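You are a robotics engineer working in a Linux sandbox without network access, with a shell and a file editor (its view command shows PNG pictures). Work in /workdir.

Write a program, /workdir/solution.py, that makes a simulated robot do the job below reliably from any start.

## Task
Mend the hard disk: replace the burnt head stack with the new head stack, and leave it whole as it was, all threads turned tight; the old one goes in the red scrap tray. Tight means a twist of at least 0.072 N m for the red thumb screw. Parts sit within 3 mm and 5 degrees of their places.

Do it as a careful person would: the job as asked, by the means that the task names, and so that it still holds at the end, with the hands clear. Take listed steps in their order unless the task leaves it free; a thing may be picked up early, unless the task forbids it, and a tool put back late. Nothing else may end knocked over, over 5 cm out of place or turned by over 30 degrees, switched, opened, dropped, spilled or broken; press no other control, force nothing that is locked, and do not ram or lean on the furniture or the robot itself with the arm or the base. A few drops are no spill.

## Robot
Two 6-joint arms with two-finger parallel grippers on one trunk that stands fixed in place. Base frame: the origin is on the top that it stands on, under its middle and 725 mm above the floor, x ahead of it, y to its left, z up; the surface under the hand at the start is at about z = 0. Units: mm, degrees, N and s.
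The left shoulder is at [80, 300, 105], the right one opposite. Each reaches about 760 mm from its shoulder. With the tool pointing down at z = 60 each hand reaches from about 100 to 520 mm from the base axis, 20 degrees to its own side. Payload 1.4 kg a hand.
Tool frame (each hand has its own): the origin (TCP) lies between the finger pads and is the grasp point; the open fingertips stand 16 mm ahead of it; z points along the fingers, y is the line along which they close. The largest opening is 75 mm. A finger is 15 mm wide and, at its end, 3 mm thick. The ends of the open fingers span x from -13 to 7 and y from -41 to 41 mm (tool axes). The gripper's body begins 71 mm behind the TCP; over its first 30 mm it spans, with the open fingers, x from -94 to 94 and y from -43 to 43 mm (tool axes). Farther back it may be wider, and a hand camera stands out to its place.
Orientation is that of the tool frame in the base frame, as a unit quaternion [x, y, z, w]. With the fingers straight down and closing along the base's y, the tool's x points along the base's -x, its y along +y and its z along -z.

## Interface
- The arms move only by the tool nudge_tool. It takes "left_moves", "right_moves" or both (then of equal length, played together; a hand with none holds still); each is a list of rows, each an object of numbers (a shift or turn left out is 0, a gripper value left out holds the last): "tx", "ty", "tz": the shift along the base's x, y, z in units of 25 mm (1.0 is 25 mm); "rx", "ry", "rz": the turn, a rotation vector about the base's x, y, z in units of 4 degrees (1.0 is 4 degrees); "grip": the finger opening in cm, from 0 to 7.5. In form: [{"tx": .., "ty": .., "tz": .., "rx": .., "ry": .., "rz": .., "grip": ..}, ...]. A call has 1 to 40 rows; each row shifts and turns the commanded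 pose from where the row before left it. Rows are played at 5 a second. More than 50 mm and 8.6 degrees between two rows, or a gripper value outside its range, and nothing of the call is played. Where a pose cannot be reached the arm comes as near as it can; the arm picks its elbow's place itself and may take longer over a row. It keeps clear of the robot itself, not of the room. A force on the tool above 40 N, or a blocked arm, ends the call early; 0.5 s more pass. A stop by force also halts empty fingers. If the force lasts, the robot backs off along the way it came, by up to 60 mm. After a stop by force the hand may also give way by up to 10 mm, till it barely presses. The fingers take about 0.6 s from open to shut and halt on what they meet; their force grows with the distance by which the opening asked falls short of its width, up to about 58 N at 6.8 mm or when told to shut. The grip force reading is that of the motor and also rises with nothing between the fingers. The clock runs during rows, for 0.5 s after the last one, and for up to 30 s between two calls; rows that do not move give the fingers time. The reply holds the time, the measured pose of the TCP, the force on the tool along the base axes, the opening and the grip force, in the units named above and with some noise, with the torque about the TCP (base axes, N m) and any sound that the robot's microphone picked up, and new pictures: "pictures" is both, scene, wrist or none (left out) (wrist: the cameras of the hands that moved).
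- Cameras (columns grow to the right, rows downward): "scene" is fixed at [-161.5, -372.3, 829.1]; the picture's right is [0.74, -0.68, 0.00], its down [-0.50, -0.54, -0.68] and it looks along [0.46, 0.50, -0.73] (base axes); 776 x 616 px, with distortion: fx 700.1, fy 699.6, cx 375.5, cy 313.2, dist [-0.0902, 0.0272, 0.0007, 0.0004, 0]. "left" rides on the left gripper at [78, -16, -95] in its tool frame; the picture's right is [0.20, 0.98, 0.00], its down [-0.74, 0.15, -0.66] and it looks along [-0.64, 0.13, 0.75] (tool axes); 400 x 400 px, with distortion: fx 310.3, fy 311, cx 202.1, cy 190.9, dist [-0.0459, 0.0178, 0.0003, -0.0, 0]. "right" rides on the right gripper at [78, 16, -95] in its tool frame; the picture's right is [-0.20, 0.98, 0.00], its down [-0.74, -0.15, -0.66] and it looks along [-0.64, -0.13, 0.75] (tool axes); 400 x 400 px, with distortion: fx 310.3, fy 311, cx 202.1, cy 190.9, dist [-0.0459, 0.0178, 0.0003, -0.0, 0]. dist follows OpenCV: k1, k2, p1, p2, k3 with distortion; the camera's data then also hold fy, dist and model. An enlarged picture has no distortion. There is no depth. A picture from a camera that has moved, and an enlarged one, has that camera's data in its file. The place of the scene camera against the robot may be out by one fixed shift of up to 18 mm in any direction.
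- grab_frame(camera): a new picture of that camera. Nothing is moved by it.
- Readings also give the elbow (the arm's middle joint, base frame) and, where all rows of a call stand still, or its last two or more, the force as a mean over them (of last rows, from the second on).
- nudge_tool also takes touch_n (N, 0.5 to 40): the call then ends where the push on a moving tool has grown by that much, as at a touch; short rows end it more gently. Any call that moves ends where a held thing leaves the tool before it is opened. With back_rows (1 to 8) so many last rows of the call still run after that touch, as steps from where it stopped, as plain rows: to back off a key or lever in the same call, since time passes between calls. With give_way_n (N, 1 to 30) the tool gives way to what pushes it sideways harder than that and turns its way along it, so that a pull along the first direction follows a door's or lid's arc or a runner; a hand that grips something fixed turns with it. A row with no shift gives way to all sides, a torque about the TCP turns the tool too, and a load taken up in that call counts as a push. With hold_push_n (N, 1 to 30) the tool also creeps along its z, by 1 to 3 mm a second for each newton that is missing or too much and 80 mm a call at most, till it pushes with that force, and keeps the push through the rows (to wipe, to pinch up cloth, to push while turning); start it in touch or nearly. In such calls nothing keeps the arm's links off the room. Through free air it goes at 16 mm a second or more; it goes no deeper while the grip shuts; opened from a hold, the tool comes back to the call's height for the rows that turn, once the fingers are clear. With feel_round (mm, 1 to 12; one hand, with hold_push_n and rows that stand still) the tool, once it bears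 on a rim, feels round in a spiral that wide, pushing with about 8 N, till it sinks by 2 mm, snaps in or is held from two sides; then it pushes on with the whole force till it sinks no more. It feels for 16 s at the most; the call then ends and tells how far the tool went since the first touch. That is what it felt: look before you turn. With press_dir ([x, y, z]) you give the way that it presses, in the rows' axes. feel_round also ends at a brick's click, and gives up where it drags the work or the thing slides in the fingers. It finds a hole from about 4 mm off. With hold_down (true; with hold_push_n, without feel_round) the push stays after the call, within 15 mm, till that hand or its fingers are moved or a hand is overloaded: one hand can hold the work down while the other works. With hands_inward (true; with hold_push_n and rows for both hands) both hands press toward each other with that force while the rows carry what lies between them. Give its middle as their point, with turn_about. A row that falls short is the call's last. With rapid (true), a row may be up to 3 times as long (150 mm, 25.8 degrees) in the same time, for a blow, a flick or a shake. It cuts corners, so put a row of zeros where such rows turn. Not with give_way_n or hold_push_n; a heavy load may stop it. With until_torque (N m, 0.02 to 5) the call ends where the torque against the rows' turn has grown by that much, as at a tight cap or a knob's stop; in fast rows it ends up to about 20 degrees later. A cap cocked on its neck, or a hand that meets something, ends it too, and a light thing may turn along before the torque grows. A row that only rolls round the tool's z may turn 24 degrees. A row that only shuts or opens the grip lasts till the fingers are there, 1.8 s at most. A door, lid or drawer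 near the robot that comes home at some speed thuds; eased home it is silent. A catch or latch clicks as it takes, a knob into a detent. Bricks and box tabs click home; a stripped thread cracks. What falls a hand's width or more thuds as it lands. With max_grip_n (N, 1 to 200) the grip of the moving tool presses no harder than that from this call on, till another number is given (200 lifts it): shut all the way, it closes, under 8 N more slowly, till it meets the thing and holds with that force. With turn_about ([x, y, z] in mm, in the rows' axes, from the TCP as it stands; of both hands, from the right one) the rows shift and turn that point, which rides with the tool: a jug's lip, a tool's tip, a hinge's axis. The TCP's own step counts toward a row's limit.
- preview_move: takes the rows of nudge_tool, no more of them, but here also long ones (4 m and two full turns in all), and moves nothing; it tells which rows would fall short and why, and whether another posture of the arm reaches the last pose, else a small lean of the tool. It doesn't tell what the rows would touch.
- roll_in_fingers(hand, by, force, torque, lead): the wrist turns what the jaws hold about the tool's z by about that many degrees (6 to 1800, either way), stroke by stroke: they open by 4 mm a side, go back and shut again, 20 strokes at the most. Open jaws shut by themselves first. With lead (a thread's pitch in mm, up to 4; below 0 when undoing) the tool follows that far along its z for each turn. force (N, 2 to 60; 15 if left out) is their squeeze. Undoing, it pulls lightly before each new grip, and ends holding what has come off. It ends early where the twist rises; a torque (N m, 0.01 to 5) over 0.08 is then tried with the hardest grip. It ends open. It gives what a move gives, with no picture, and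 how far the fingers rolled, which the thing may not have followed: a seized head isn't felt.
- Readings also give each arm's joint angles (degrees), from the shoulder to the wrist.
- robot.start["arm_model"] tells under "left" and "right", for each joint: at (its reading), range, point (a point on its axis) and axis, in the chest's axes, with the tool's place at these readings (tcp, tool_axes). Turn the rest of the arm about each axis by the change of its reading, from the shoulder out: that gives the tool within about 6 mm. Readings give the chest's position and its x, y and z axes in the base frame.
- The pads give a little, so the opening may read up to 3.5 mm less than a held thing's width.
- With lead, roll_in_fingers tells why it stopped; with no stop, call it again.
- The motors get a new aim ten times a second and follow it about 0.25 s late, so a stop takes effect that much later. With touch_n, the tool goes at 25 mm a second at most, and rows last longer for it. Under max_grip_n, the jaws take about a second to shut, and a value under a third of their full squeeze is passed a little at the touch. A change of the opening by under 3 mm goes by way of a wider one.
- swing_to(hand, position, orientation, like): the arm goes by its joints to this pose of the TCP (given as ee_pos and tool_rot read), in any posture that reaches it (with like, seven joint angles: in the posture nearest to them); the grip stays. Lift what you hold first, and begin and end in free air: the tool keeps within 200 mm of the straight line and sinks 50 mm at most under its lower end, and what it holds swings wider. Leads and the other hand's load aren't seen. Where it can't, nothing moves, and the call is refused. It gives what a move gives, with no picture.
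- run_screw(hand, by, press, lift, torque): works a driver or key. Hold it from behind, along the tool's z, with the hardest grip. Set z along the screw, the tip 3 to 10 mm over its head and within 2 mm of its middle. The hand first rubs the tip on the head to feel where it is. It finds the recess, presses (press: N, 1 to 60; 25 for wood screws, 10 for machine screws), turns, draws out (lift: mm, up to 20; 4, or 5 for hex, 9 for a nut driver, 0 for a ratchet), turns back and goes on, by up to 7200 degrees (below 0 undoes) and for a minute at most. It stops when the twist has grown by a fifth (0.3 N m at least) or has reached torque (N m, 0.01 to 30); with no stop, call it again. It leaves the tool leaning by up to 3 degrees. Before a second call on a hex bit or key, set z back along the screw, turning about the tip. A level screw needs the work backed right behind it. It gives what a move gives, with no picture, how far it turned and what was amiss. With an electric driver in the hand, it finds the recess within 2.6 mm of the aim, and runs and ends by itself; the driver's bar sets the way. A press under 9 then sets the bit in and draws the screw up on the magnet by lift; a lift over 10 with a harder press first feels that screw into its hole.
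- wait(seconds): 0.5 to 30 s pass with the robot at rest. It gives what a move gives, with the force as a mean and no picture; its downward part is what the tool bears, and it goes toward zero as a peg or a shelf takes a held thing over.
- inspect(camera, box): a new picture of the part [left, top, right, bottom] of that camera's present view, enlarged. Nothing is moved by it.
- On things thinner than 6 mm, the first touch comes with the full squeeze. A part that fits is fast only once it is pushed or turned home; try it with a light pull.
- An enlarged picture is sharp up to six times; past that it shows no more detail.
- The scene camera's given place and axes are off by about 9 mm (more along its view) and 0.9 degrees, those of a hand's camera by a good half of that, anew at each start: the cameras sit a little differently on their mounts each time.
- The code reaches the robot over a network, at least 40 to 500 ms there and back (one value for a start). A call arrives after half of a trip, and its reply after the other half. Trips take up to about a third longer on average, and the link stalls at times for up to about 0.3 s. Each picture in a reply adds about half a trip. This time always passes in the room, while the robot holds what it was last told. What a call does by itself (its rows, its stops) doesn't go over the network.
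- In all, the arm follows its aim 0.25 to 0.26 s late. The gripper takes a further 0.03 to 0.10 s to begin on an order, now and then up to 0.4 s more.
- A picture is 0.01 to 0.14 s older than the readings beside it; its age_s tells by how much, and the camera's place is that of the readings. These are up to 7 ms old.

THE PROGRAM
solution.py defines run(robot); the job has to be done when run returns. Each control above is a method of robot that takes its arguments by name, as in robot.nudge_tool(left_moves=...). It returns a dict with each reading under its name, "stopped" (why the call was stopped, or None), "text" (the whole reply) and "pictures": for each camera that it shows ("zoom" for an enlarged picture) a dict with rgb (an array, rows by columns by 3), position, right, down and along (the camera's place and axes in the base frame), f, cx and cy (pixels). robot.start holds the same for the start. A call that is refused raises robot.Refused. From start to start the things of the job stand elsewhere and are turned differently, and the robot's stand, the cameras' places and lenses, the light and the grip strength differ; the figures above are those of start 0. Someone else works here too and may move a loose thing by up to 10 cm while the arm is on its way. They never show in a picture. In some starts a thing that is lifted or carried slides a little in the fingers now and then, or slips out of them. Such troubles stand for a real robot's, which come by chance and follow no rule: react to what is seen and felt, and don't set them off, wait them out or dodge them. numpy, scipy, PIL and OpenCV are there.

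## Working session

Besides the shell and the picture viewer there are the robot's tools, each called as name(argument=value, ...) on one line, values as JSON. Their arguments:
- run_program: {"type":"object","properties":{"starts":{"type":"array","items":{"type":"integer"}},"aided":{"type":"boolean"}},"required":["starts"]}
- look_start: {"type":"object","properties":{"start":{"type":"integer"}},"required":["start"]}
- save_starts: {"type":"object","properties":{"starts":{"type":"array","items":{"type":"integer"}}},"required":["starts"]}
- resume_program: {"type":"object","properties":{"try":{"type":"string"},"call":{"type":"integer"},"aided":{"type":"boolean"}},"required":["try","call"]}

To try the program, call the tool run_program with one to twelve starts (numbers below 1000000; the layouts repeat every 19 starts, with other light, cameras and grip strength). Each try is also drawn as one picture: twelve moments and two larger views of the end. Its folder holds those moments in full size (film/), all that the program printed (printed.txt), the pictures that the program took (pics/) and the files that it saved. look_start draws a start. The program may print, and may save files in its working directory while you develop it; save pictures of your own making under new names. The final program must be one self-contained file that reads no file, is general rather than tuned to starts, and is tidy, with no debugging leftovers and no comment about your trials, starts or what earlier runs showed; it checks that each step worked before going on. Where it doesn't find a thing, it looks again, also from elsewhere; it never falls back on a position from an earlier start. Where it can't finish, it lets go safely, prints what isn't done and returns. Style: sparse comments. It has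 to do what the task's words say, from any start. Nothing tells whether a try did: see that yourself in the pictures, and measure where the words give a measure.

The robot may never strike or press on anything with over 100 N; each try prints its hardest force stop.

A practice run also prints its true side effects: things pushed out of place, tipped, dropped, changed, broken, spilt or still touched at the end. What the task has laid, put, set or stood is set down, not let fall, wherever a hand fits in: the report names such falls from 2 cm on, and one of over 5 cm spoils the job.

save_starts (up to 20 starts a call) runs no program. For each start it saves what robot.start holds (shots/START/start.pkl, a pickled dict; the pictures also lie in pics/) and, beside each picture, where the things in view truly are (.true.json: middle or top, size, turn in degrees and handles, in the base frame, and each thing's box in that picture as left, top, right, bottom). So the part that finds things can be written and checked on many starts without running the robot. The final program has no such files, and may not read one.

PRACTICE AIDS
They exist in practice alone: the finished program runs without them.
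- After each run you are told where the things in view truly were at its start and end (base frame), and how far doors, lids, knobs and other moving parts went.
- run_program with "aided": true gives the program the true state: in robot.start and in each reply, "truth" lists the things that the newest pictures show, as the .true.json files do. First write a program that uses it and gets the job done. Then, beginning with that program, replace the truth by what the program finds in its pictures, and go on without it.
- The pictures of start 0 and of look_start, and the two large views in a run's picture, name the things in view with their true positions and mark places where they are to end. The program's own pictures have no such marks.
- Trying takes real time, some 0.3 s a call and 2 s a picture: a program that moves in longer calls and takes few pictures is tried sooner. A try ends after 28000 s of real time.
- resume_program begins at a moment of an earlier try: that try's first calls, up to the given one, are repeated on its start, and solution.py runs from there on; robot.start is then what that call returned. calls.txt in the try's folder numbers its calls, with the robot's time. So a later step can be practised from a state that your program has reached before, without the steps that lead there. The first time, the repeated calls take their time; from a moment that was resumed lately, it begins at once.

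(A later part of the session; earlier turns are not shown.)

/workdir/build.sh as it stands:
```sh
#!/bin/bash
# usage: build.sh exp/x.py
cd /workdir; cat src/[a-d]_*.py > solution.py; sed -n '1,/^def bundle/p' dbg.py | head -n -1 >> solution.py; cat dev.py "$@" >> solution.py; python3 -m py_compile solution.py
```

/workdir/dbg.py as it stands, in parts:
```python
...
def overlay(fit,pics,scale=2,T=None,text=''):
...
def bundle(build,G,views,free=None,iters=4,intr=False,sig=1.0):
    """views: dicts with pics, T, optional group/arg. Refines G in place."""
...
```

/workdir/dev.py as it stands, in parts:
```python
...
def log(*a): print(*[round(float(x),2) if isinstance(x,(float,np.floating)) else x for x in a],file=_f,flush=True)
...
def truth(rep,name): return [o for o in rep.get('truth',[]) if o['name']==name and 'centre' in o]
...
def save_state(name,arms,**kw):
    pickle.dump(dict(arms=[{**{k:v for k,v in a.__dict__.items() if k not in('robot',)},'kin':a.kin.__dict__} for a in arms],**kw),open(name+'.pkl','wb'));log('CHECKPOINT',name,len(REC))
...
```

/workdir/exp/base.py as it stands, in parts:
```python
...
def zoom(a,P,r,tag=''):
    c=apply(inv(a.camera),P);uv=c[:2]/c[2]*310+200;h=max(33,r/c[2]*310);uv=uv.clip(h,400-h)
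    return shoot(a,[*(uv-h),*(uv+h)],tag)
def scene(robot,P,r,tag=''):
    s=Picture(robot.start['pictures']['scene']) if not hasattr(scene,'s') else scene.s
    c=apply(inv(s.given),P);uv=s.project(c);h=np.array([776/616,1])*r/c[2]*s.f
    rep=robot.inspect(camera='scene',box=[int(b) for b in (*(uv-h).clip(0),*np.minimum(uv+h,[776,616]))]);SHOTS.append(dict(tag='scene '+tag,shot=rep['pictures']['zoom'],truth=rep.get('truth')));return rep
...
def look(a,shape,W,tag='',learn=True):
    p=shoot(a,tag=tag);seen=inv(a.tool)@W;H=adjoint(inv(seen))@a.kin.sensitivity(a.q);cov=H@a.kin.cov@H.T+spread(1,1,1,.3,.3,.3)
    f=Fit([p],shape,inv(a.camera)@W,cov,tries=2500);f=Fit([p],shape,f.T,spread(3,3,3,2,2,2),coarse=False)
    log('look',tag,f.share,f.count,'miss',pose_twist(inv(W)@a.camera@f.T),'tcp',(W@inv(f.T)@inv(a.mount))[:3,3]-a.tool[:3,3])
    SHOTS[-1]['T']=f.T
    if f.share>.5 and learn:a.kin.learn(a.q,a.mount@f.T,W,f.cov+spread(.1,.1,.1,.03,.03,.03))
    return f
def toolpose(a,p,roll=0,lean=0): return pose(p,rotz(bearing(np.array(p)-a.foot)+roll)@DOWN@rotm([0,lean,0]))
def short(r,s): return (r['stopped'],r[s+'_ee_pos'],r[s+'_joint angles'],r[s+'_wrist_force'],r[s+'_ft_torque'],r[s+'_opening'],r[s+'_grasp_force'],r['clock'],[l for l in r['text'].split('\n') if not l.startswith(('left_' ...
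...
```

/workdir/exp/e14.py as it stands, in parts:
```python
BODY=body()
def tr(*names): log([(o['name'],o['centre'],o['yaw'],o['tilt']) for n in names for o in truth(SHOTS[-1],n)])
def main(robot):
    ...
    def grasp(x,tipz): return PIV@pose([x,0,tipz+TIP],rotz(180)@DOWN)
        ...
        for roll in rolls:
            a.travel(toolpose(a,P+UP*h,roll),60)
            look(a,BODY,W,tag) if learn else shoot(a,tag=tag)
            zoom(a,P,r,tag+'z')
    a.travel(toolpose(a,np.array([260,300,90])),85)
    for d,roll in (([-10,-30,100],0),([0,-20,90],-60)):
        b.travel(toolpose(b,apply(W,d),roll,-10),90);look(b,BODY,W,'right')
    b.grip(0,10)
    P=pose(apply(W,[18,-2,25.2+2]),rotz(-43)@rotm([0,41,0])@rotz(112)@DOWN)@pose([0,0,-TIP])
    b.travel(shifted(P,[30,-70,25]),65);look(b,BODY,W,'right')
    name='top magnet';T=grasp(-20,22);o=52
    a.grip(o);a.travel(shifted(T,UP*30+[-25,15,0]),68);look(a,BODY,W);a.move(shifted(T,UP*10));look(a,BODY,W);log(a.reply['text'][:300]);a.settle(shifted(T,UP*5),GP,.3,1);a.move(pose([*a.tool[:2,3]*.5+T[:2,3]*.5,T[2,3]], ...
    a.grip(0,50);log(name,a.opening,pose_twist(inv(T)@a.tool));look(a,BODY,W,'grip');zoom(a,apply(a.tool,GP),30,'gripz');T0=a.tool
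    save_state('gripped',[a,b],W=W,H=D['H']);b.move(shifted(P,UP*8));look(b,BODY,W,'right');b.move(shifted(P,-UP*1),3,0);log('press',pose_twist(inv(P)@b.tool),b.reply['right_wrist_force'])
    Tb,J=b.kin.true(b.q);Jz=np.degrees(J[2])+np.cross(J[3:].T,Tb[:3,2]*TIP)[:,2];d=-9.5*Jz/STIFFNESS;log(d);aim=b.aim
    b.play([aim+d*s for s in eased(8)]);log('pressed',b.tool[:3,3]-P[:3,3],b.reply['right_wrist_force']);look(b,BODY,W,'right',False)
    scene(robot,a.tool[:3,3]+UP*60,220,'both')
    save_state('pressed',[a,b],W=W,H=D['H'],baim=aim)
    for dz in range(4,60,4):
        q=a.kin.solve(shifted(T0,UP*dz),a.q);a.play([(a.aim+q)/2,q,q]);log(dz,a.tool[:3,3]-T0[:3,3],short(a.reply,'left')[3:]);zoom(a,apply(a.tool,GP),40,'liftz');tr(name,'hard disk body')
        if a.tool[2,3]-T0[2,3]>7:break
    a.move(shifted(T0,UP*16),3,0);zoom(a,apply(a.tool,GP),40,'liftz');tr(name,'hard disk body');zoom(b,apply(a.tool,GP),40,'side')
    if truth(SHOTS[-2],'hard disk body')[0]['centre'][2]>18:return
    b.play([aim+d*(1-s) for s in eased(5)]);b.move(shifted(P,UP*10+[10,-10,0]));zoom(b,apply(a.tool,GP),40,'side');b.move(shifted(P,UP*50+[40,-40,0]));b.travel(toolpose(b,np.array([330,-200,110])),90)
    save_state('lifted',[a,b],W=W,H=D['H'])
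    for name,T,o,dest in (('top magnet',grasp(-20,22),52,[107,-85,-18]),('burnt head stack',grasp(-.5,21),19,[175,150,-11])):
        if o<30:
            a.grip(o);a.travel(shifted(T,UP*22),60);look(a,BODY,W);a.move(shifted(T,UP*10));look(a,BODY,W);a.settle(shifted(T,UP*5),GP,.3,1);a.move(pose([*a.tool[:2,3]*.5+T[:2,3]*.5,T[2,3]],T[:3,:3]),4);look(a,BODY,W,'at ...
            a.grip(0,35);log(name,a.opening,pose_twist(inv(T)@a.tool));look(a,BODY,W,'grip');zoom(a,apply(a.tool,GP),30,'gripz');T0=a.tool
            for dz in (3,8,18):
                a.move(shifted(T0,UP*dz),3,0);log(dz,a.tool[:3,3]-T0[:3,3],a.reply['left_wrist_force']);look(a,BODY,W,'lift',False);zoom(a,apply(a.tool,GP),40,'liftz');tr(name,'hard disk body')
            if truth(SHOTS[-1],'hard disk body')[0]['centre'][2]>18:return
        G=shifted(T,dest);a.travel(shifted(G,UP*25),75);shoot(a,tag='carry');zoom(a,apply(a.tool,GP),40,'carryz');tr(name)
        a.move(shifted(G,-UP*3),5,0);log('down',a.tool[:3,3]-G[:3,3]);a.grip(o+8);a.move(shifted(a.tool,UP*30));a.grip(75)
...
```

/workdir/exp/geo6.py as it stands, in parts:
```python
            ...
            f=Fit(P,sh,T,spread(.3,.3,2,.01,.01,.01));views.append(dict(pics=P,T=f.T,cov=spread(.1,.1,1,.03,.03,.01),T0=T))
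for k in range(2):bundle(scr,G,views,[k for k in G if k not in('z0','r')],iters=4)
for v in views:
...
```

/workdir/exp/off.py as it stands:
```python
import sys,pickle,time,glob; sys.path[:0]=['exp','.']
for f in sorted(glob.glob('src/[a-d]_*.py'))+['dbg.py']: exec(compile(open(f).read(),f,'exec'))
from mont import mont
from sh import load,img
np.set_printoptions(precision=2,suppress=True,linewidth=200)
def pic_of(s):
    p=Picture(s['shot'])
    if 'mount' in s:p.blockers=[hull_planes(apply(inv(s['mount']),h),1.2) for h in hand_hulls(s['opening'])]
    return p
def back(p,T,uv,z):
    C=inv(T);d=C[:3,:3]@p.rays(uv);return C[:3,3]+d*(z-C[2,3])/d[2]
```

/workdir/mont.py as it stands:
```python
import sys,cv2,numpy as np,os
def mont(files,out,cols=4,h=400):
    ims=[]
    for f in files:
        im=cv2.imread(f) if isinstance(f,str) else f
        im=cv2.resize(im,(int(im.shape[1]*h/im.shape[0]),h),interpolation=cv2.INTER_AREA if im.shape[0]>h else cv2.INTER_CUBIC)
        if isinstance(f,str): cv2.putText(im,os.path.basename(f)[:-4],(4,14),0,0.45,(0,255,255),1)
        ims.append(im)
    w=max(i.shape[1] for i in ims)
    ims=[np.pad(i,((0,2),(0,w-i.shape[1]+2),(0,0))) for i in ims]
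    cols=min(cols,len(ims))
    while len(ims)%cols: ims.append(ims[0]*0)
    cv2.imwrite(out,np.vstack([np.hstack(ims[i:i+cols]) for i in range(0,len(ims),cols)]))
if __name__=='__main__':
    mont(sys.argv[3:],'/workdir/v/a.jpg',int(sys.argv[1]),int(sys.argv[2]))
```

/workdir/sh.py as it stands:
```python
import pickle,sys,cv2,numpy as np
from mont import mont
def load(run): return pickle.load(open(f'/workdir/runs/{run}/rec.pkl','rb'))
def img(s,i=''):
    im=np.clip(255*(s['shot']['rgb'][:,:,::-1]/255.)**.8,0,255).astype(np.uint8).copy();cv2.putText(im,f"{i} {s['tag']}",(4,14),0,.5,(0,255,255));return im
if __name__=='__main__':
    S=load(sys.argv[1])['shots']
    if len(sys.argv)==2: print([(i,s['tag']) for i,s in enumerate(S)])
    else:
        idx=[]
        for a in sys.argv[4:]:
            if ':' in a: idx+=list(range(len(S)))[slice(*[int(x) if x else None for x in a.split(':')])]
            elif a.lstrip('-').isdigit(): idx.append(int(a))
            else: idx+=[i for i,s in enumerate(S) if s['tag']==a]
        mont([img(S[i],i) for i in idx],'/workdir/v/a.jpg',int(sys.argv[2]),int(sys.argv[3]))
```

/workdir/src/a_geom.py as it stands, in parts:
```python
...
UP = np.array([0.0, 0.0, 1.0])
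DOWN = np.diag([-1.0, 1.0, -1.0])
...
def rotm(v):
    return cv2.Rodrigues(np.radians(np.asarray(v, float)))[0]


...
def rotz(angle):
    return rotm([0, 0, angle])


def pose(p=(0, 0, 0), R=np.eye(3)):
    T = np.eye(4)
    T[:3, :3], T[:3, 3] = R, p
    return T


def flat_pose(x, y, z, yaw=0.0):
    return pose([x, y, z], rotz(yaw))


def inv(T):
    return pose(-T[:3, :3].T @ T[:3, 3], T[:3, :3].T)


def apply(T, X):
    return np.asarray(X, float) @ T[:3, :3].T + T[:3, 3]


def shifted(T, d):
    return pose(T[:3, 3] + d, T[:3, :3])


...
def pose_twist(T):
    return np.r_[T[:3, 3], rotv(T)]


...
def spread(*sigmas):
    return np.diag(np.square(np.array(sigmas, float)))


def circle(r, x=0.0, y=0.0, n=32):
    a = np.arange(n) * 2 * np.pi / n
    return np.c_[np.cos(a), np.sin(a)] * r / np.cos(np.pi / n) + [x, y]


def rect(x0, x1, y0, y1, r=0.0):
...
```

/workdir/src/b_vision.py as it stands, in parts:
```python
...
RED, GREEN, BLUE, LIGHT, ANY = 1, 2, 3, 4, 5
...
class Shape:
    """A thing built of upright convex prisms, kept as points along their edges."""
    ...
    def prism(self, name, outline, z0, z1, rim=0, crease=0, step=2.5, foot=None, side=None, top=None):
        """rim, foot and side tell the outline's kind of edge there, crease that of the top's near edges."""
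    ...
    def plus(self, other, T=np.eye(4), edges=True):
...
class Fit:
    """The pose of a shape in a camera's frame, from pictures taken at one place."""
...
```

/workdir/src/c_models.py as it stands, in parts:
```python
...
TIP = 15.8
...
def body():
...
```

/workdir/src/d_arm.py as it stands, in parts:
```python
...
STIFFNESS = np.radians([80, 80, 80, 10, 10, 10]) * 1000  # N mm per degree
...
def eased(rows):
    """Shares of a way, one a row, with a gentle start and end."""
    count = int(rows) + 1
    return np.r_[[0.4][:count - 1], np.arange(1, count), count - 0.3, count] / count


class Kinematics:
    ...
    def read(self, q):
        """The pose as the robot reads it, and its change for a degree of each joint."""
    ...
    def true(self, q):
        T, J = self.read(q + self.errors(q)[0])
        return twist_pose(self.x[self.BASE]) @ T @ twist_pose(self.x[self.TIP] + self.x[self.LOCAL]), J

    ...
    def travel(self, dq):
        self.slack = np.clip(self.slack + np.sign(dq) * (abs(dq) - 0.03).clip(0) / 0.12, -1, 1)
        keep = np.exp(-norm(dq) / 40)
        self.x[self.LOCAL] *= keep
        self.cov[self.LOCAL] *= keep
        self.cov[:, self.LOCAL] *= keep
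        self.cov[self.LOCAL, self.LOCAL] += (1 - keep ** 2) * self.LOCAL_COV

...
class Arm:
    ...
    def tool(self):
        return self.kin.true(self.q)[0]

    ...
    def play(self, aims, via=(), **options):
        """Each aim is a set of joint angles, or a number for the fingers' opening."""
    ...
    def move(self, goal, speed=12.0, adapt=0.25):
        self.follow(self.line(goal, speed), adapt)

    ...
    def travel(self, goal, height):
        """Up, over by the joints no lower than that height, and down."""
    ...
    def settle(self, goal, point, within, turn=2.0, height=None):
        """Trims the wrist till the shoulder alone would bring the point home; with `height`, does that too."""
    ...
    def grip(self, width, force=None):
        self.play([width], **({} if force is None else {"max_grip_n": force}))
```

```bash
cd /workdir && python3 - <<'EOF'
s=open('exp/e14.py').read()
i=s.index("    P=pose(apply(W,[18");j=s.index("    save_state('lifted'")
s=s[:i]+'''    def offset(b,F,pt):
        T,J=b.kin.true(b.q);return (np.degrees(J[:3].T)+np.cross(J[3:].T,T[:3,2]*pt))@F/STIFFNESS
    P=pose(apply(W,[-48,-42.5,13.9+2]),rotz(-97)@rotm([0,47,0])@rotz(90)@DOWN)@pose([0,0,-TIP])
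    b.travel(shifted(P,[-8,-60,45]),70);look(b,BODY,W,'right')
    name='top magnet';T=TM=PIV@pose([-20,0,26],rotz(180)@DOWN@rotm([0,-27,0]))@pose([0,0,-12.5]);o=52
    a.grip(o);a.travel(shifted(T,UP*25),62);look(a,BODY,W);a.move(shifted(T,UP*11));look(a,BODY,W);a.settle(shifted(T,UP*5),GP,.3,1);a.move(pose([*a.tool[:2,3]*.5+T[:2,3]*.5,T[2,3]],T[:3,:3]),4);look(a,BODY,W,'at');a.settle(T,GP,.5,1,.6)
    a.grip(0,50);log(name,a.opening,pose_twist(inv(T)@a.tool));look(a,BODY,W,'grip');zoom(a,apply(a.tool,GP),30,'gripz');T0=a.tool
    b.move(shifted(P,UP*12+[0,-6,0]));look(b,BODY,W,'right');b.move(shifted(P,UP*4),5);look(b,BODY,W,'right');b.move(shifted(P,-UP*1),3,0);log('press',pose_twist(inv(P)@b.tool),b.reply['right_wrist_force'])
    aim=b.aim;d=offset(b,[0,4,-18],TIP);b.play([aim+d*s for s in eased(8)]);log('pressed',d,b.tool[:3,3]-P[:3,3],b.reply['right_wrist_force']);look(b,BODY,W,'right',False);zoom(b,apply(a.tool,GP),40,'side')
    scene(robot,a.tool[:3,3]+UP*60,220,'both');a0=a.aim;da=offset(a,[0,0,1],12.5);log(da)
    for F in (2,3.5,5,6.5,8,10,12,14,16,18):
        a.play([a0+da*F]*3);log(F,a.tool[:3,3]-T0[:3,3],short(a.reply,'left')[3:]);zoom(a,apply(a.tool,GP),40,'liftz');tr(name,'hard disk body')
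        if a.tool[2,3]-T0[2,3]>4:break
    zoom(b,apply(a.tool,GP),40,'side')
    if truth(SHOTS[-2],'hard disk body')[0]['centre'][2]>17 or a.tool[2,3]-T0[2,3]<4:return
    a.move(shifted(T0,UP*14),3,0);zoom(a,apply(a.tool,GP),40,'liftz');tr(name,'hard disk body');zoom(b,apply(a.tool,GP),40,'side')
    b.play([aim+d*(1-s) for s in eased(5)]);b.move(shifted(P,[0,-15,15]));zoom(b,apply(a.tool,GP),40,'side');b.move(shifted(P,[-8,-60,45]));b.travel(toolpose(b,np.array([330,-200,110])),90)
'''+s[j:].replace("('top magnet',grasp(-20,22)","('top magnet',TM")
open('exp/e17.py','w').write(s)
EOF
./build.sh exp/base.py exp/e17.py
```

```text
(no output)
```

resume_program(try="012_start18", call=263, aided=true)

```text
start 18: the program ran to its end; ended at 839 s after 144 calls; force stops 0; side effects: none; picture: runs/020_start18/film.png
truly, at the start (base frame, mm): new head stack middle [115.0, 84.0, 7.0], turned 45.0 degrees; hard disk cover middle [260.0, 100.0, 32.0], turned -90.0 degrees; red thumb screw middle [194.0, 144.0, 34.0], turned -90.0 degrees; red thumb screw middle [326.0, 143.0, 34.0], turned -90.0 degrees; red thumb screw middle [194.0, 57.0, 34.0], turned -90.0 degrees; red thumb screw middle [326.0, 56.0, 34.0], turned -90.0 degrees; red scrap tray top [395.0, 260.0, 4.0], turned -90.0 degrees; slim laptop drive middle [415.0, -250.0, 23.0], turned -90.0 degrees; red scrap tray middle [395.0, 260.0, 12.0], turned -90.0 degrees; yellow shock pad middle [410.0, -345.0, 3.0], turned -96.0 degrees; screw holder middle [290.0, 265.0, 6.0], turned -90.0 degrees; bridge board middle [390.0, -420.0, 8.0], turned -85.0 degrees; orange sealing frame middle [252.0, -255.0, 7.0], turned -88.0 degrees; rugged case shell middle [260.0, -420.0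, 23.0], turned -90.0 degrees; head stack stand middle [208.0, 265.0, 12.0], turned -90.0 degrees; portable drive leaflet middle [584.0, -420.0, 133.0], turned -90.0 degrees
truly, at the end (base frame, mm): new head stack middle [115.0, 84.0, 7.0], turned 45.0 degrees; hard disk cover middle [205.0, -32.0, 18.0], turned -90.0 degrees; top magnet middle [323.0, -10.0, 5.0], turned -90.0 degrees; red thumb screw middle [289.0, 314.0, 15.0], turned 82.0 degrees; red thumb screw middle [291.0, 219.0, 15.0], turned -9.0 degrees; red thumb screw middle [291.0, 250.0, 15.0], turned 27.0 degrees; red thumb screw middle [291.0, 283.0, 15.0], turned -144.0 degrees; burnt head stack middle [401.0, 253.0, 11.0], turned -91.0 degrees; red scrap tray top [395.0, 260.0, 4.0], turned -90.0 degrees; screw holder middle [290.0, 266.0, 6.0], turned -89.0 degrees; head stack stand middle [208.0, 265.0, 12.0], turned -90.0 degrees; slim laptop drive middle [415.0, -250.0, 23.0], turned -90.0 degrees; orange sealing frame middle [252.0, -255.0, 7.0], turned -88.0 degrees; red scrap tray middle [395.0, 260.0, 12.0], turned -90.0 degrees; yellow shock pad middle [410.0, -345.0, 3.0], turned -96.0 degrees; hard disk body middle [260.0, 100.0, 17.0], turned -90.0 degrees
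```

```bash
cd /workdir && cut -c1-200 runs/020_start18/log.txt | grep -v 'settle\|^left_' | sed -n '3,100p'; python3 sh.py 020_start18
```

```text
look right 0.85 311 miss [-0.5   0.95 -0.26 -0.81  0.13  0.12] tcp [ 0.26 -2.21 -0.04]
look right 0.85 459 miss [-0.01 -0.31 -0.7  -0.07 -0.04 -0.05] tcp [0.18 0.17 0.61]
look  0.85 204 miss [-0.84  0.23 -0.19  0.    0.51 -0.22] tcp [ 0.36 -0.4  -0.2 ]
look  0.77 254 miss [-0.14 -0.14  0.2  -0.07  0.06 -0.08] tcp [ 0.11  0.02 -0.28]
look at 0.79 285 miss [ 0.49 -0.11 -0.1  -0.03 -0.05 -0.04] tcp [-0.45  0.06  0.13]
top magnet 40.8 [ 0.12  0.03  0.04  0.52 -0.66 -0.57]
look grip 0.77 270 miss [-0.11  0.49 -0.15  0.14  0.03  0.09] tcp [ 0.06 -0.34  0.18]
look right 0.68 316 miss [-0.88  0.59  0.16  0.    0.24  0.09] tcp [ 0.64 -0.53 -0.35]
look right 0.68 313 miss [ 0.16  0.15  0.13 -0.07 -0.02 -0.03] tcp [-0.12 -0.2  -0.18]
press [-0.41  0.55  0.86 -0.35  0.08 -0.06] [-0.4, 0.3, 0.1]
pressed [ 0.46  4.42  3.33 10.76  7.68 -2.61] [ 0.3  -1.98 -5.03] [-0.6, -1.6, 15.0]
look right 0.66 304 miss [ 0.4  -3.85 -5.69 -1.36 -0.32 -0.15] tcp [-0.11  3.09  4.72]
[ 0.   -0.18 -0.19 -0.18 -0.24  0.01]
2 [ 0.13 -0.05  0.09] ([-0.4, -2.0, -0.9], [0.09, -0.06, 0.04], 40.8, 46.4, 697.5, ["left joints allow a turn about the tool's z of: [50.0, -200.0]"])
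[('top magnet', [213.0, 74.0, 23.0], -90.0, 0), ('hard disk body', [260.0, 100.0, 17.0], -90.0, 0)]
3.5 [ 0.17 -0.2   0.24] ([-1.0, -0.6, -1.9], [0.02, -0.06, -0.01], 40.8, 47.6, 699.1, ["left joints allow a turn about the tool's z of: [50.0, -200.0]"])
[('top magnet', [213.0, 74.0, 23.0], -90.0, 0), ('hard disk body', [260.0, 100.0, 17.0], -90.0, 0)]
5 [ 0.08 -0.45  0.62] ([0.5, -1.7, -2.8], [0.03, 0.01, 0.04], 40.8, 47.7, 700.6, ["left joints allow a turn about the tool's z of: [50.0, -200.0]"])
[('top magnet', [213.0, 74.0, 23.0], -90.0, 0), ('hard disk body', [260.0, 100.0, 17.0], -90.0, 0)]
6.5 [ 0.11 -0.55  0.69] ([-2.5, 0.5, -6.0], [0.05, -0.01, 0.01], 40.8, 46.9, 702.2, ["left joints allow a turn about the tool's z of: [50.0, -200.0]"])
[('top magnet', [213.0, 74.0, 23.0], -90.0, 0), ('hard disk body', [260.0, 100.0, 17.0], -90.0, 0)]
8 [-0.07 -0.75  0.78] ([-2.2, 0.6, -6.5], [0.03, -0.01, 0.01], 40.8, 47.2, 703.8, ["left joints allow a turn about the tool's z of: [50.0, -200.0]"])
[('top magnet', [213.0, 74.0, 23.0], -90.0, 0), ('hard disk body', [260.0, 100.0, 17.0], -90.0, 0)]
10 [ 4.22 -9.15 10.45] ([-0.6, -0.6, -2.8], [0.15, 0.0, 0.04], 40.8, 47.0, 705.4, ["left joints allow a turn about the tool's z of: [50.0, -200.0]", 'heard: pop'])
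[('top magnet', [218.0, 64.0, 34.0], -90.0, 3), ('hard disk body', [260.0, 100.0, 17.0], -90.0, 0)]
[('top magnet', [212.0, 75.0, 36.0], -90.0, 0), ('hard disk body', [260.0, 100.0, 17.0], -90.0, 0)]
CHECKPOINT lifted 57
[('top magnet', [321.0, -8.0, 30.0], -90.0, 1)]
down [ 1.84 -0.24  0.42]
[('top magnet', [323.0, -10.0, 5.0], -90.0, 0)]
look nomag 0.87 372 miss [ 0.42  0.87 -0.04 -0.26  0.34  0.14] tcp [-0.82 -1.05 -0.29]
look nomag 0.89 457 miss [ 0.24 -0.2   0.15 -0.26 -0.   -0.2 ] tcp [-0.19 -0.23 -0.22]
look nomag 0.89 484 miss [0.22 0.42 0.14 0.02 0.07 0.1 ] tcp [-0.33 -0.33 -0.18]
CHECKPOINT nomag 82
look  0.95 382 miss [-0.5  -0.52 -0.1  -0.22  0.21 -0.24] tcp [ 0.31  0.13 -0.08]
look  0.94 360 miss [ 0.25  0.64 -0.16 -0.07  0.12  0.03] tcp [-0.35 -0.68  0.07]
look at 0.95 357 miss [ 0.65  0.45 -0.11 -0.14  0.02  0.13] tcp [-0.69 -0.46  0.07]
burnt head stack 13.8 [-0.78  1.41 -3.67  1.97  0.93 -0.43]
look grip 0.94 359 miss [ 0.58  0.1  -0.06 -0.05  0.01  0.13] tcp [-0.62 -0.04  0.04]
3 [ 0.01 -0.16  2.95] [0.1, -0.7, 0.4]
look lift 0.94 358 miss [-0.05  0.03  0.23 -0.01  0.04  0.05] tcp [ 0.01  0.   -0.26]
[('burnt head stack', [221.0, 102.0, 24.0], -91.0, 1), ('hard disk body', [260.0, 100.0, 17.0], -90.0, 0)]
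8 [ 0.18 -0.46  5.89] [-0.3, -1.0, -0.8]
look lift 0.92 352 miss [ 0.07 -0.16  0.23  0.01  0.05 -0.03] tcp [-0.11  0.15 -0.27]
[('burnt head stack', [221.0, 102.0, 27.0], -91.0, 1), ('hard disk body', [260.0, 100.0, 17.0], -90.0, 0)]
18 [ 2.3  -3.45 17.91] [-0.4, -0.9, 1.0]
look lift 0.94 366 miss [ 0.23  0.32  0.32  0.12 -0.02 -0.08] tcp [-0.19 -0.25 -0.27]
[('burnt head stack', [223.0, 99.0, 39.0], -91.0, 1), ('hard disk body', [260.0, 100.0, 17.0], -90.0, 0)]
[('burnt head stack', [398.0, 254.0, 23.0], -91.0, 1)]
down [ 4.84 -0.71  3.38]
[('burnt head stack', [401.0, 253.0, 11.0], -91.0, 0)]
look empty 0.92 379 miss [ 0.44  0.07  0.01 -0.19  0.25 -0.04] tcp [-0.64 -0.26 -0.25]
look empty 0.97 398 miss [-0.09  0.11 -0.06 -0.05 -0.   -0.06] tcp [ 0.11 -0.19  0.05]
look empty 0.9 432 miss [-0.01  0.22  0.26 -0.01  0.03 -0.13] tcp [ 0.02 -0.32 -0.29]
look empty 0.92 456 miss [-0.42 -0.54  0.16 -0.07  0.08 -0.13] tcp [ 0.39  0.38 -0.24]
look empty 0.91 432 miss [-0.37 -0.16 -0.03  0.02  0.19 -0.01] tcp [ 0.2   0.17 -0.1 ]
CHECKPOINT empty 144
[(0, ''), (1, ''), (2, 'right'), (3, 'right'), (4, 'right'), (5, ''), (6, ''), (7, 'at'), (8, 'grip'), (9, 'gripz'), (10, 'right'), (11, 'right'), (12, 'right'), (13, 'side'), (14, 'scene both'), (15, 'liftz'), (16, 'liftz'), (17, 'liftz'), (18, 'liftz'), (19, 'liftz'), (20, 'liftz'), (21, 'side'), (22, 'liftz'), (23, 'side'), (24, 'side'), (25, 'carry'), (26, 'carryz'), (27, 'top magnet'), (28, 'top magnetz'), (29, 'top magnet'), (30, 'top magnetz'), (31, 'top magnet'), (32, 'top magnetz'), (33, 'nomag'), (34, 'nomagz'), (35, 'nomag'), (36, 'nomagz'), (37, 'nomag'), (38, 'nomagz'), (39, ''), (40, ''), (41, 'at'), (42, 'grip'), (43, 'gripz'), (44, 'lift'), (45, 'liftz'), (46, 'lift'), (47, 'liftz'), (48, 'lift'), (49, 'liftz'), (50, 'carry'),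 (51, 'carryz'), (52, 'burnt head stack'), (53, 'burnt head stackz'), (54, 'burnt head stack'), (55, 'burnt head stackz'), (56, 'burnt head stack'), (57, 'burnt head stackz'), (58, 'empty'), (59, 'emptyz'), (60, 'empty'), (61, 'emptyz'), (62, 'empty'), (63, 'emptyz'), (64, 'empty'), (65, 'emptyz'), (66, 'empty'), (67, 'emptyz'), (68, 'scene empty'), (69, 'scene magnet')]
```

```bash
cd /workdir && python3 sh.py 020_start18 4 480 9 13 20 21 22 23 28 32 34 43 47 49 59 61 63 67
```

```text
(no output)
```

View /workdir/v/a.jpg

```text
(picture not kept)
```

```bash
cd /workdir && cat > exp/geo7.py <<'EOF'
exec(open('exp/off.py').read())
def wedge(x0,w0,x1,w1): return np.array([[x0,-w0],[x1,-w1],[x1,w1],[x0,w0]])
G=dict(hz=12.8,br=2.05,aw=4.76,ax=35.9,ay=2.36,az=10.8,tx=52,ty=1.3,a0=1.5,c0=-27,cw0=10,cw1=4.3,cz=7.5,cb=5.5,o0=-24.8,ow0=7.5,o1=-10,ow1=3.5,oz=8,i0=-22,iw0=4,i1=-13,iw1=1.6)
def stack(g):
    s=Shape().prism('hub',circle(7.45),0,g['hz'],-GREEN,ANY,foot=ANY).prism('bore',circle(g['br'],n=16),g['hz'],g['hz'],-LIGHT)
    s.prism('arm',wedge(5,g['aw'],g['ax'],g['ay']),g['a0'],g['az'],-GREEN,side=0)
    s.prism('arm',wedge(g['ax'],g['ay'],g['tx'],g['ty']),g['a0'],g['az']-.3,-GREEN,side=0,step=1.5)
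    s.prism('coil',wedge(g['c0'],g['cw0'],-6,g['cw1']),g['cb'],g['cz'],-GREEN,side=0,step=1.5)
    s.prism('wire',wedge(g['o0'],g['ow0'],g['o1'],g['ow1']),g['oz'],g['oz'],-BLUE,step=1.5)
    s.prism('wire',wedge(g['i0'],g['iw0'],g['i1'],g['iw1']),g['oz'],g['oz'],BLUE,step=1.5)
    return s
views=[];sh=stack(G)
A=load('013_start18')['shots']
for i,s in enumerate(A):
    if s['tag'] in('newz','scene new'):
        P=[pic_of(s)];C=s.get('cam',P[0].given);k=P[0].size[1]/480
        hub={59:(2067-1818,725-482),61:(245,1209-964),63:(844-606,1198-964),65:(1482-1212,1155-964)}[i]
        p=back(P[0],inv(C),np.array(hub)*k,12.8);T=inv(C)@flat_pose(p[0],p[1],0,45+159)
        f=Fit(P,sh,T,spread(1,1,2,.5,.5,4),tries=4000);print(p,f.share);views.append(dict(pics=P,T=f.T,cov=spread(3,3,3,.1,.1,2)))
for k in range(3):bundle(stack,G,views,iters=4)
print([round(v['fit'].share,2).item() for v in views])
ims=[overlay(v['fit'],v['pics'],2)[0] for v in views]
H=dict(vx=-40,vy=-8,va=69,wr=6.5,wz=15,pr=1.75,pz=24,pt=1.1,pe=26,md=20,mx=20.85,my=7.85,mr=4.7,nz=17,mp=16.55,qr=1.3,qz=21,qt=.9,qe=22)
def empty(g):
    k=Shape().prism('washer',circle(g['wr']),g['wz'],g['wz'],ANY).prism('pin',circle(g['pr'],n=24),15,g['pz'],0,side=ANY,step=1).prism('pin',circle(g['pt'],n=12),g['pe'],g['pe'],ANY)
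    m=Shape().prism('low',rect(-g['mx'],g['mx'],-g['my'],g['my'],g['mr']),14,g['nz'],ANY,foot=0,side=0)
    for x in(-1,1): m.prism('pin',circle(g['qr'],x*g['mp'],0,24),17,g['qz'],0,side=ANY,step=1).prism('pin',circle(g['qt'],x*g['mp'],0,12),g['qe'],g['qe'],ANY)
    return body().plus(k.plus(m,flat_pose(-g['md'],0,0,-90)),flat_pose(g['vx'],g['vy'],0,g['va']))
views=[];sh=empty(H);A=load('020_start18')['shots'];W=flat_pose(260,100,0)
for i,s in enumerate(A):
    if s['tag']=='empty':
        P=[pic_of(s),pic_of(A[i+1])];views.append(dict(pics=P,T=s['T']))
for k in range(3):bundle(empty,H,views,iters=4)
ims+=[overlay(v['fit'],v['pics'],2)[1] for v in views[:2]]
M=dict(mx=20.85,my=7.85,mr=4.7,z0=6.5,z1=11,dz=11.6,dr=1.42,br=4,bz=0.)
def magnet(g):
    m=Shape().prism('plate',rect(-g['my'],g['my'],-g['mx'],g['mx'],g['mr']),g['z0'],g['z1'],ANY,step=1.5)
    for y in(-16.55,16.55): m.prism('dot',circle(g['dr'],0,y,16),g['dz'],g['dz'],-LIGHT).prism('boss',circle(g['br'],0,y,24),g['bz'],g['z0'],0,foot=ANY,side=ANY,step=1.5)
    return m
views=[];sh=magnet(M);seat=flat_pose(-40,-8,0,69)@pose([-20,0,17]);T=A[8]['T']@seat
for i in(9,22,26): views.append(dict(pics=[pic_of(A[i])],T=T,cov=spread(*[.01 if i==9 else .3]*3,.1,.1,.1),fixed=True))
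for i in(28,30,32):
    P=[pic_of(A[i])];f=Fit(P,sh,inv(A[i]['cam'])@flat_pose(323,-10,0,69),spread(2,2,1,.3,.3,2));views.append(dict(pics=P,T=f.T,cov=spread(3,3,3,.1,.1,2)))
B=load('013_start18')['shots'];views.append(dict(pics=[pic_of(B[4])],T=B[3]['T']@seat,cov=spread(*[.01]*6),fixed=True))
for k in range(3):bundle(magnet,M,views,iters=4)
ims+=[overlay(v['fit'],v['pics'],2)[0] for v in views[1:4]]
mont(ims,'v/a.jpg',3,620)
print([(o['name'],o['size'],o['foot_top_z']) for i in(28,15,53,45) for o in A[i]['truth'] if 'magnet' in o['name'] or 'burnt' in o['name'] or 'body' in o['name']])
EOF
python3 exp/geo7.py
```

```text
[122.13  91.86  12.8 ] 0.728110599078341
[122.31  91.71  12.8 ] 0.8190954773869347
[120.63  91.6   12.8 ] 0.7783251231527094
[125.81  93.71  12.8 ] 0.730593607305936
median px 0.247
hz=12.76(±0.2), br=2.18, aw=4.87, ax=35.99(±0.6), ay=2.19, az=10.95(±0.3), tx=52.21(±0.3), ty=0.91, a0=2.25(±0.3), c0=-26.61, cw0=10.07, cw1=4.58, cz=7.71(±0.2), cb=7.07(±0.2), o0=-24.82, ow0=8.02, o1=-10.03, ow1=3.91, oz=7.71(±0.2), i0=-21.34, iw0=3.90, i1=-14.02, iw1=1.74
median px 0.229
hz=12.66(±0.2), br=2.17, aw=4.86, ax=36.08(±0.9), ay=2.17, az=10.90(±0.3), tx=52.03(±0.2), ty=0.91, a0=2.21(±0.3), c0=-26.52, cw0=10.03, cw1=4.57, cz=7.63(±0.2), cb=6.96(±0.2), o0=-24.77, ow0=8.01, o1=-9.99, ow1=3.90, oz=7.62(±0.2), i0=-21.29, iw0=3.89, i1=-13.98, iw1=1.74
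median px 0.222
hz=12.62(±0.2), br=2.17, aw=4.86, ax=35.98(±0.8), ay=2.17, az=10.87(±0.3), tx=51.96(±0.2), ty=0.91, a0=2.20(±0.3), c0=-26.48, cw0=10.02, cw1=4.56, cz=7.59(±0.2), cb=6.92(±0.2), o0=-24.74, ow0=8.00, o1=-9.99, ow1=3.90, oz=7.58(±0.2), i0=-21.26, iw0=3.89, i1=-13.97, iw1=1.74
[0.88, 0.91, 0.91, 0.81]
median px 0.222
vx=-39.98, vy=-7.98, va=69.02, wr=6.97, wz=14.93, pr=2.05, pz=24.00(±1.0), pt=1.26, pe=25.84, md=19.96, mx=20.90, my=7.89, mr=4.74(±0.2), nz=17.68, mp=16.63, qr=1.56, qz=21.00(±1.0), qt=1.03, qe=22.81
median px 0.219
vx=-39.98, vy=-7.98, va=69.02, wr=6.97, wz=14.93, pr=2.05, pz=24.00(±1.0), pt=1.27, pe=25.84, md=19.96, mx=20.91, my=7.90, mr=4.77(±0.2), nz=17.67, mp=16.63, qr=1.57, qz=21.00(±1.0), qt=1.03, qe=22.82
median px 0.219
vx=-39.98, vy=-7.98, va=69.02, wr=6.97, wz=14.93, pr=2.05, pz=24.00(±1.0), pt=1.27, pe=25.84, md=19.96, mx=20.91, my=7.90, mr=4.77(±0.2), nz=17.67, mp=16.63, qr=1.57, qz=21.00(±1.0), qt=1.03, qe=22.82Traceback (most recent call last):
  File "/workdir/exp/geo7.py", line 45, in <module>
    for k in range(3):bundle(magnet,M,views,iters=4)
                      ~~~~~~^^^^^^^^^^^^^^^^^^^^^^^^
  File "dbg.py", line 31, in bundle
    dX.append((o.rows[:,:3]-sh.rows[:,:3])/e)
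               ~~~~~~~~~~~~^~~~~~~~~~~~~~
ValueError: operands could not be broadcast together with shapes (604,3) (584,3) 
```

View /workdir/v/a.jpg

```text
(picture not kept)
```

```bash
cd /workdir && python3 - <<'EOF'
s=open('exp/geo7.py').read()
s=s.replace("z0=6.5,z1=11,dz=11.6,dr=1.42,br=4,bz=0.","z0=6.03,z1=10.2,dz=10.6,dr=1.42,br=4,bz=0.").replace("pose([-20,0,17])","pose([-20,0,18])").replace("range(3):bundle","range(2):bundle")
s=s.replace("mont(ims,'v/a.jpg',3,620)","""
import glob
C=pickle.load(open('runs/006_start3/cal.pkl','rb'));print(type(C),C.keys() if isinstance(C,dict) else len(C))
mont([ims[i] for i in (0,2,4,6,7,8)],'v/a.jpg',3,520)""")
open('exp/geo7.py','w').write(s)
EOF
python3 exp/geo7.py | tail -6; ls runs/006_start3/pics | head -30; python3 sh.py 012_start0 | tr -d "'" | cut -c1-1500
```

```text
median px 0.136
mx=20.80, my=7.85, mr=4.75(±0.2), z0=6.08, z1=10.36, dz=10.61, dr=1.44, br=3.88, bz=-0.15
median px 0.134
mx=20.80, my=7.85, mr=4.75(±0.2), z0=6.08, z1=10.36, dz=10.61, dr=1.44, br=3.88, bz=-0.15
<class 'dict'> dict_keys(['pics', 'start'])
[('top magnet', [26.0, 41.0, 11.0], [0.0, 11.0]), ('burnt head stack', [78.0, 39.0, 13.0], [15.0, 28.0]), ('hard disk body', [102.0, 147.0, 24.0], [5.0, 29.0]), ('top magnet', [26.0, 41.0, 11.0], [18.0, 29.0]), ('burnt head stack', [78.0, 39.0, 13.0], [15.0, 28.0]), ('hard disk body', [102.0, 147.0, 24.0], [5.0, 29.0]), ('top magnet', [26.0, 41.0, 11.0], [0.0, 11.0]), ('burnt head stack', [78.0, 39.0, 13.0], [4.0, 17.0]), ('hard disk body', [102.0, 147.0, 24.0], [5.0, 29.0]), ('top magnet', [26.0, 41.0, 11.0], [0.0, 11.0]), ('burnt head stack', [78.0, 39.0, 13.0], [17.0, 31.0]), ('hard disk body', [102.0, 147.0, 24.0], [5.0, 29.0])]
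000_left.json
000_left.png
000_right.json
000_right.png
000_scene.json
000_scene.png
001_zoom.json
001_zoom.png
002_zoom.json
002_zoom.png
003_zoom.json
003_zoom.png
004_zoom.json
004_zoom.png
005_zoom.json
005_zoom.png
008_zoom.json
008_zoom.png
009_zoom.json
009_zoom.png
011_zoom.json
011_zoom.png
012_zoom.json
012_zoom.png
015_zoom.json
015_zoom.png
017_zoom.json
017_zoom.png
020_zoom.json
020_zoom.png
[(0, ), (1, ), (2, ), (3, ), (4, ), (5, ), (6, ), (7, ), (8, ), (9, h), (10, hz), (11, h), (12, hz), (13, h), (14, hz), (15, in), (16, ), (17, ), (18, ), (19, ), (20, h), (21, hz), (22, h), (23, hz), (24, in), (25, ), (26, ), (27, ), (28, ), (29, h), (30, hz), (31, h), (32, hz), (33, in), (34, ), (35, ), (36, ), (37, ), (38, h), (39, hz), (40, h), (41, hz), (42, in), (43, ), (44, knob), (45, cover up), (46, scene cover up), (47, cover up), (48, cover down), (49, scene open), (50, scene open), (51, open), (52, openz), (53, open), (54, openz), (55, open), (56, openz), (57, open), (58, openz), (59, open), (60, openz), (61, open), (62, openz), (63, open), (64, openz), (65, open), (66, openz), (67, open), (68, openz), (69, open), (70, openz)]
```

View /workdir/v/a.jpg

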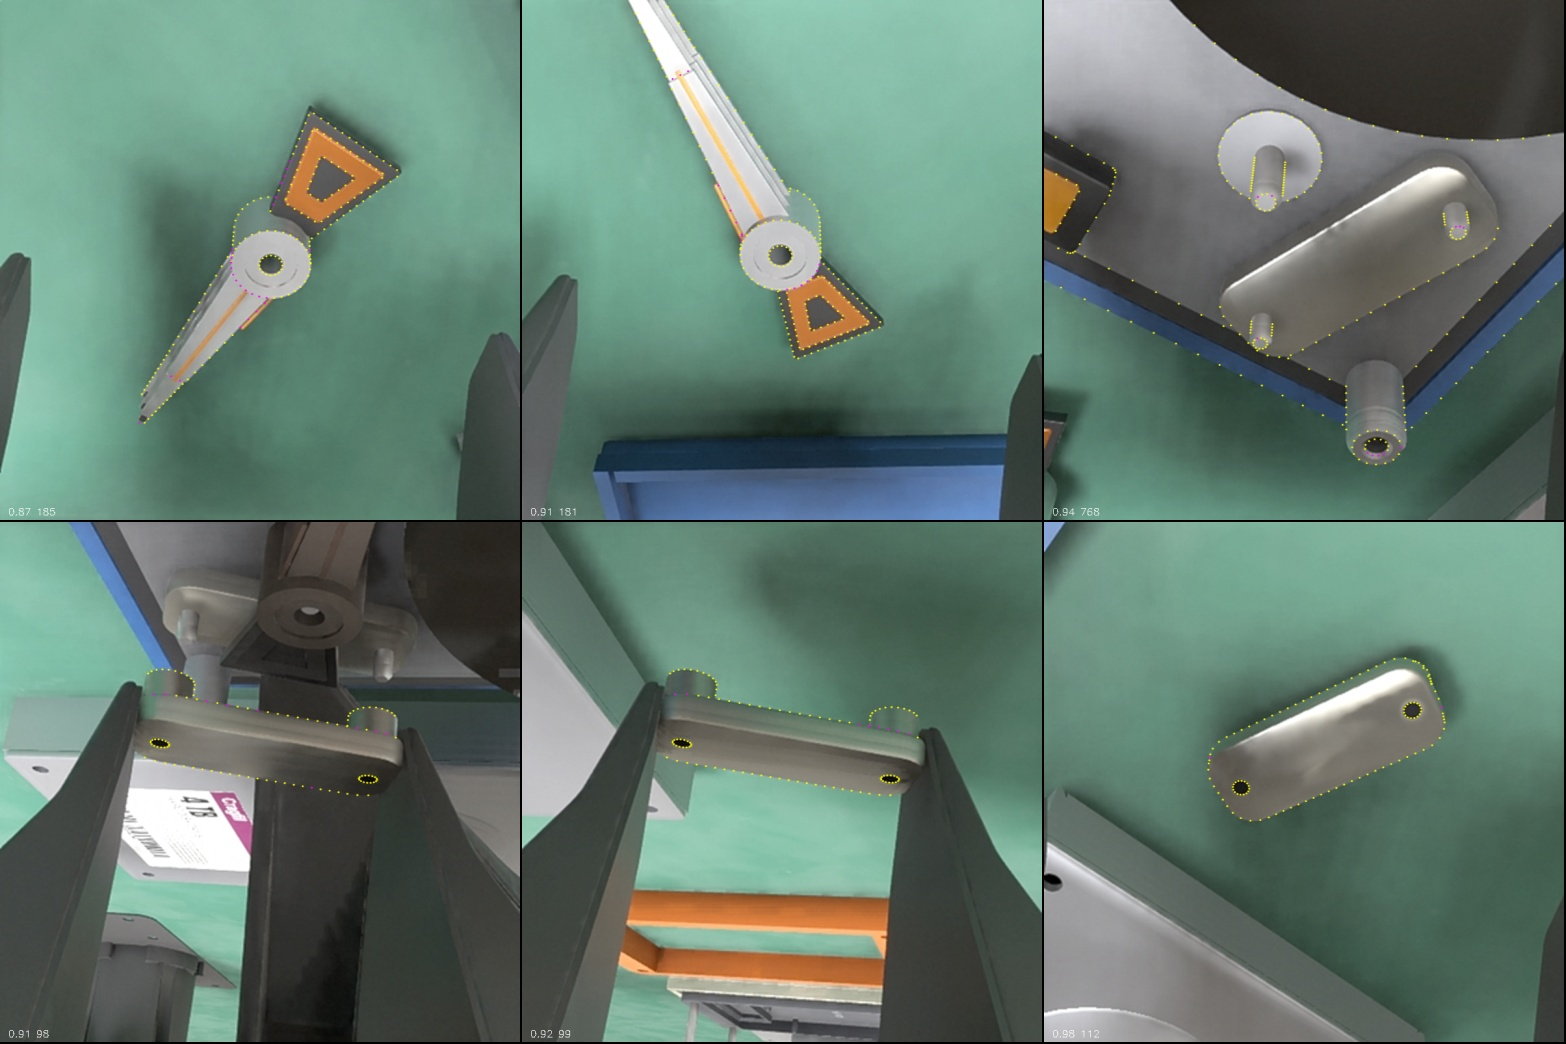

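```bash
cd /workdir && python3 - <<'EOF'
import sys,pickle,cv2;sys.path.insert(0,'.')
from sh import load,img
from mont import mont
A=load('012_start0')['shots']
mont([img(A[i],i) for i in(43,44,45,48)],'v/a.jpg',4,400)
mont([cv2.putText(pickle.load(open(f'shots/{i}/start.pkl','rb'))['pictures']['scene']['rgb'][:,:,::-1].copy(),str(i),(5,40),0,1.2,(0,255,255),2) for i in range(20)],'v/b.jpg',5,330)
EOF
```

```text
(no output)
```

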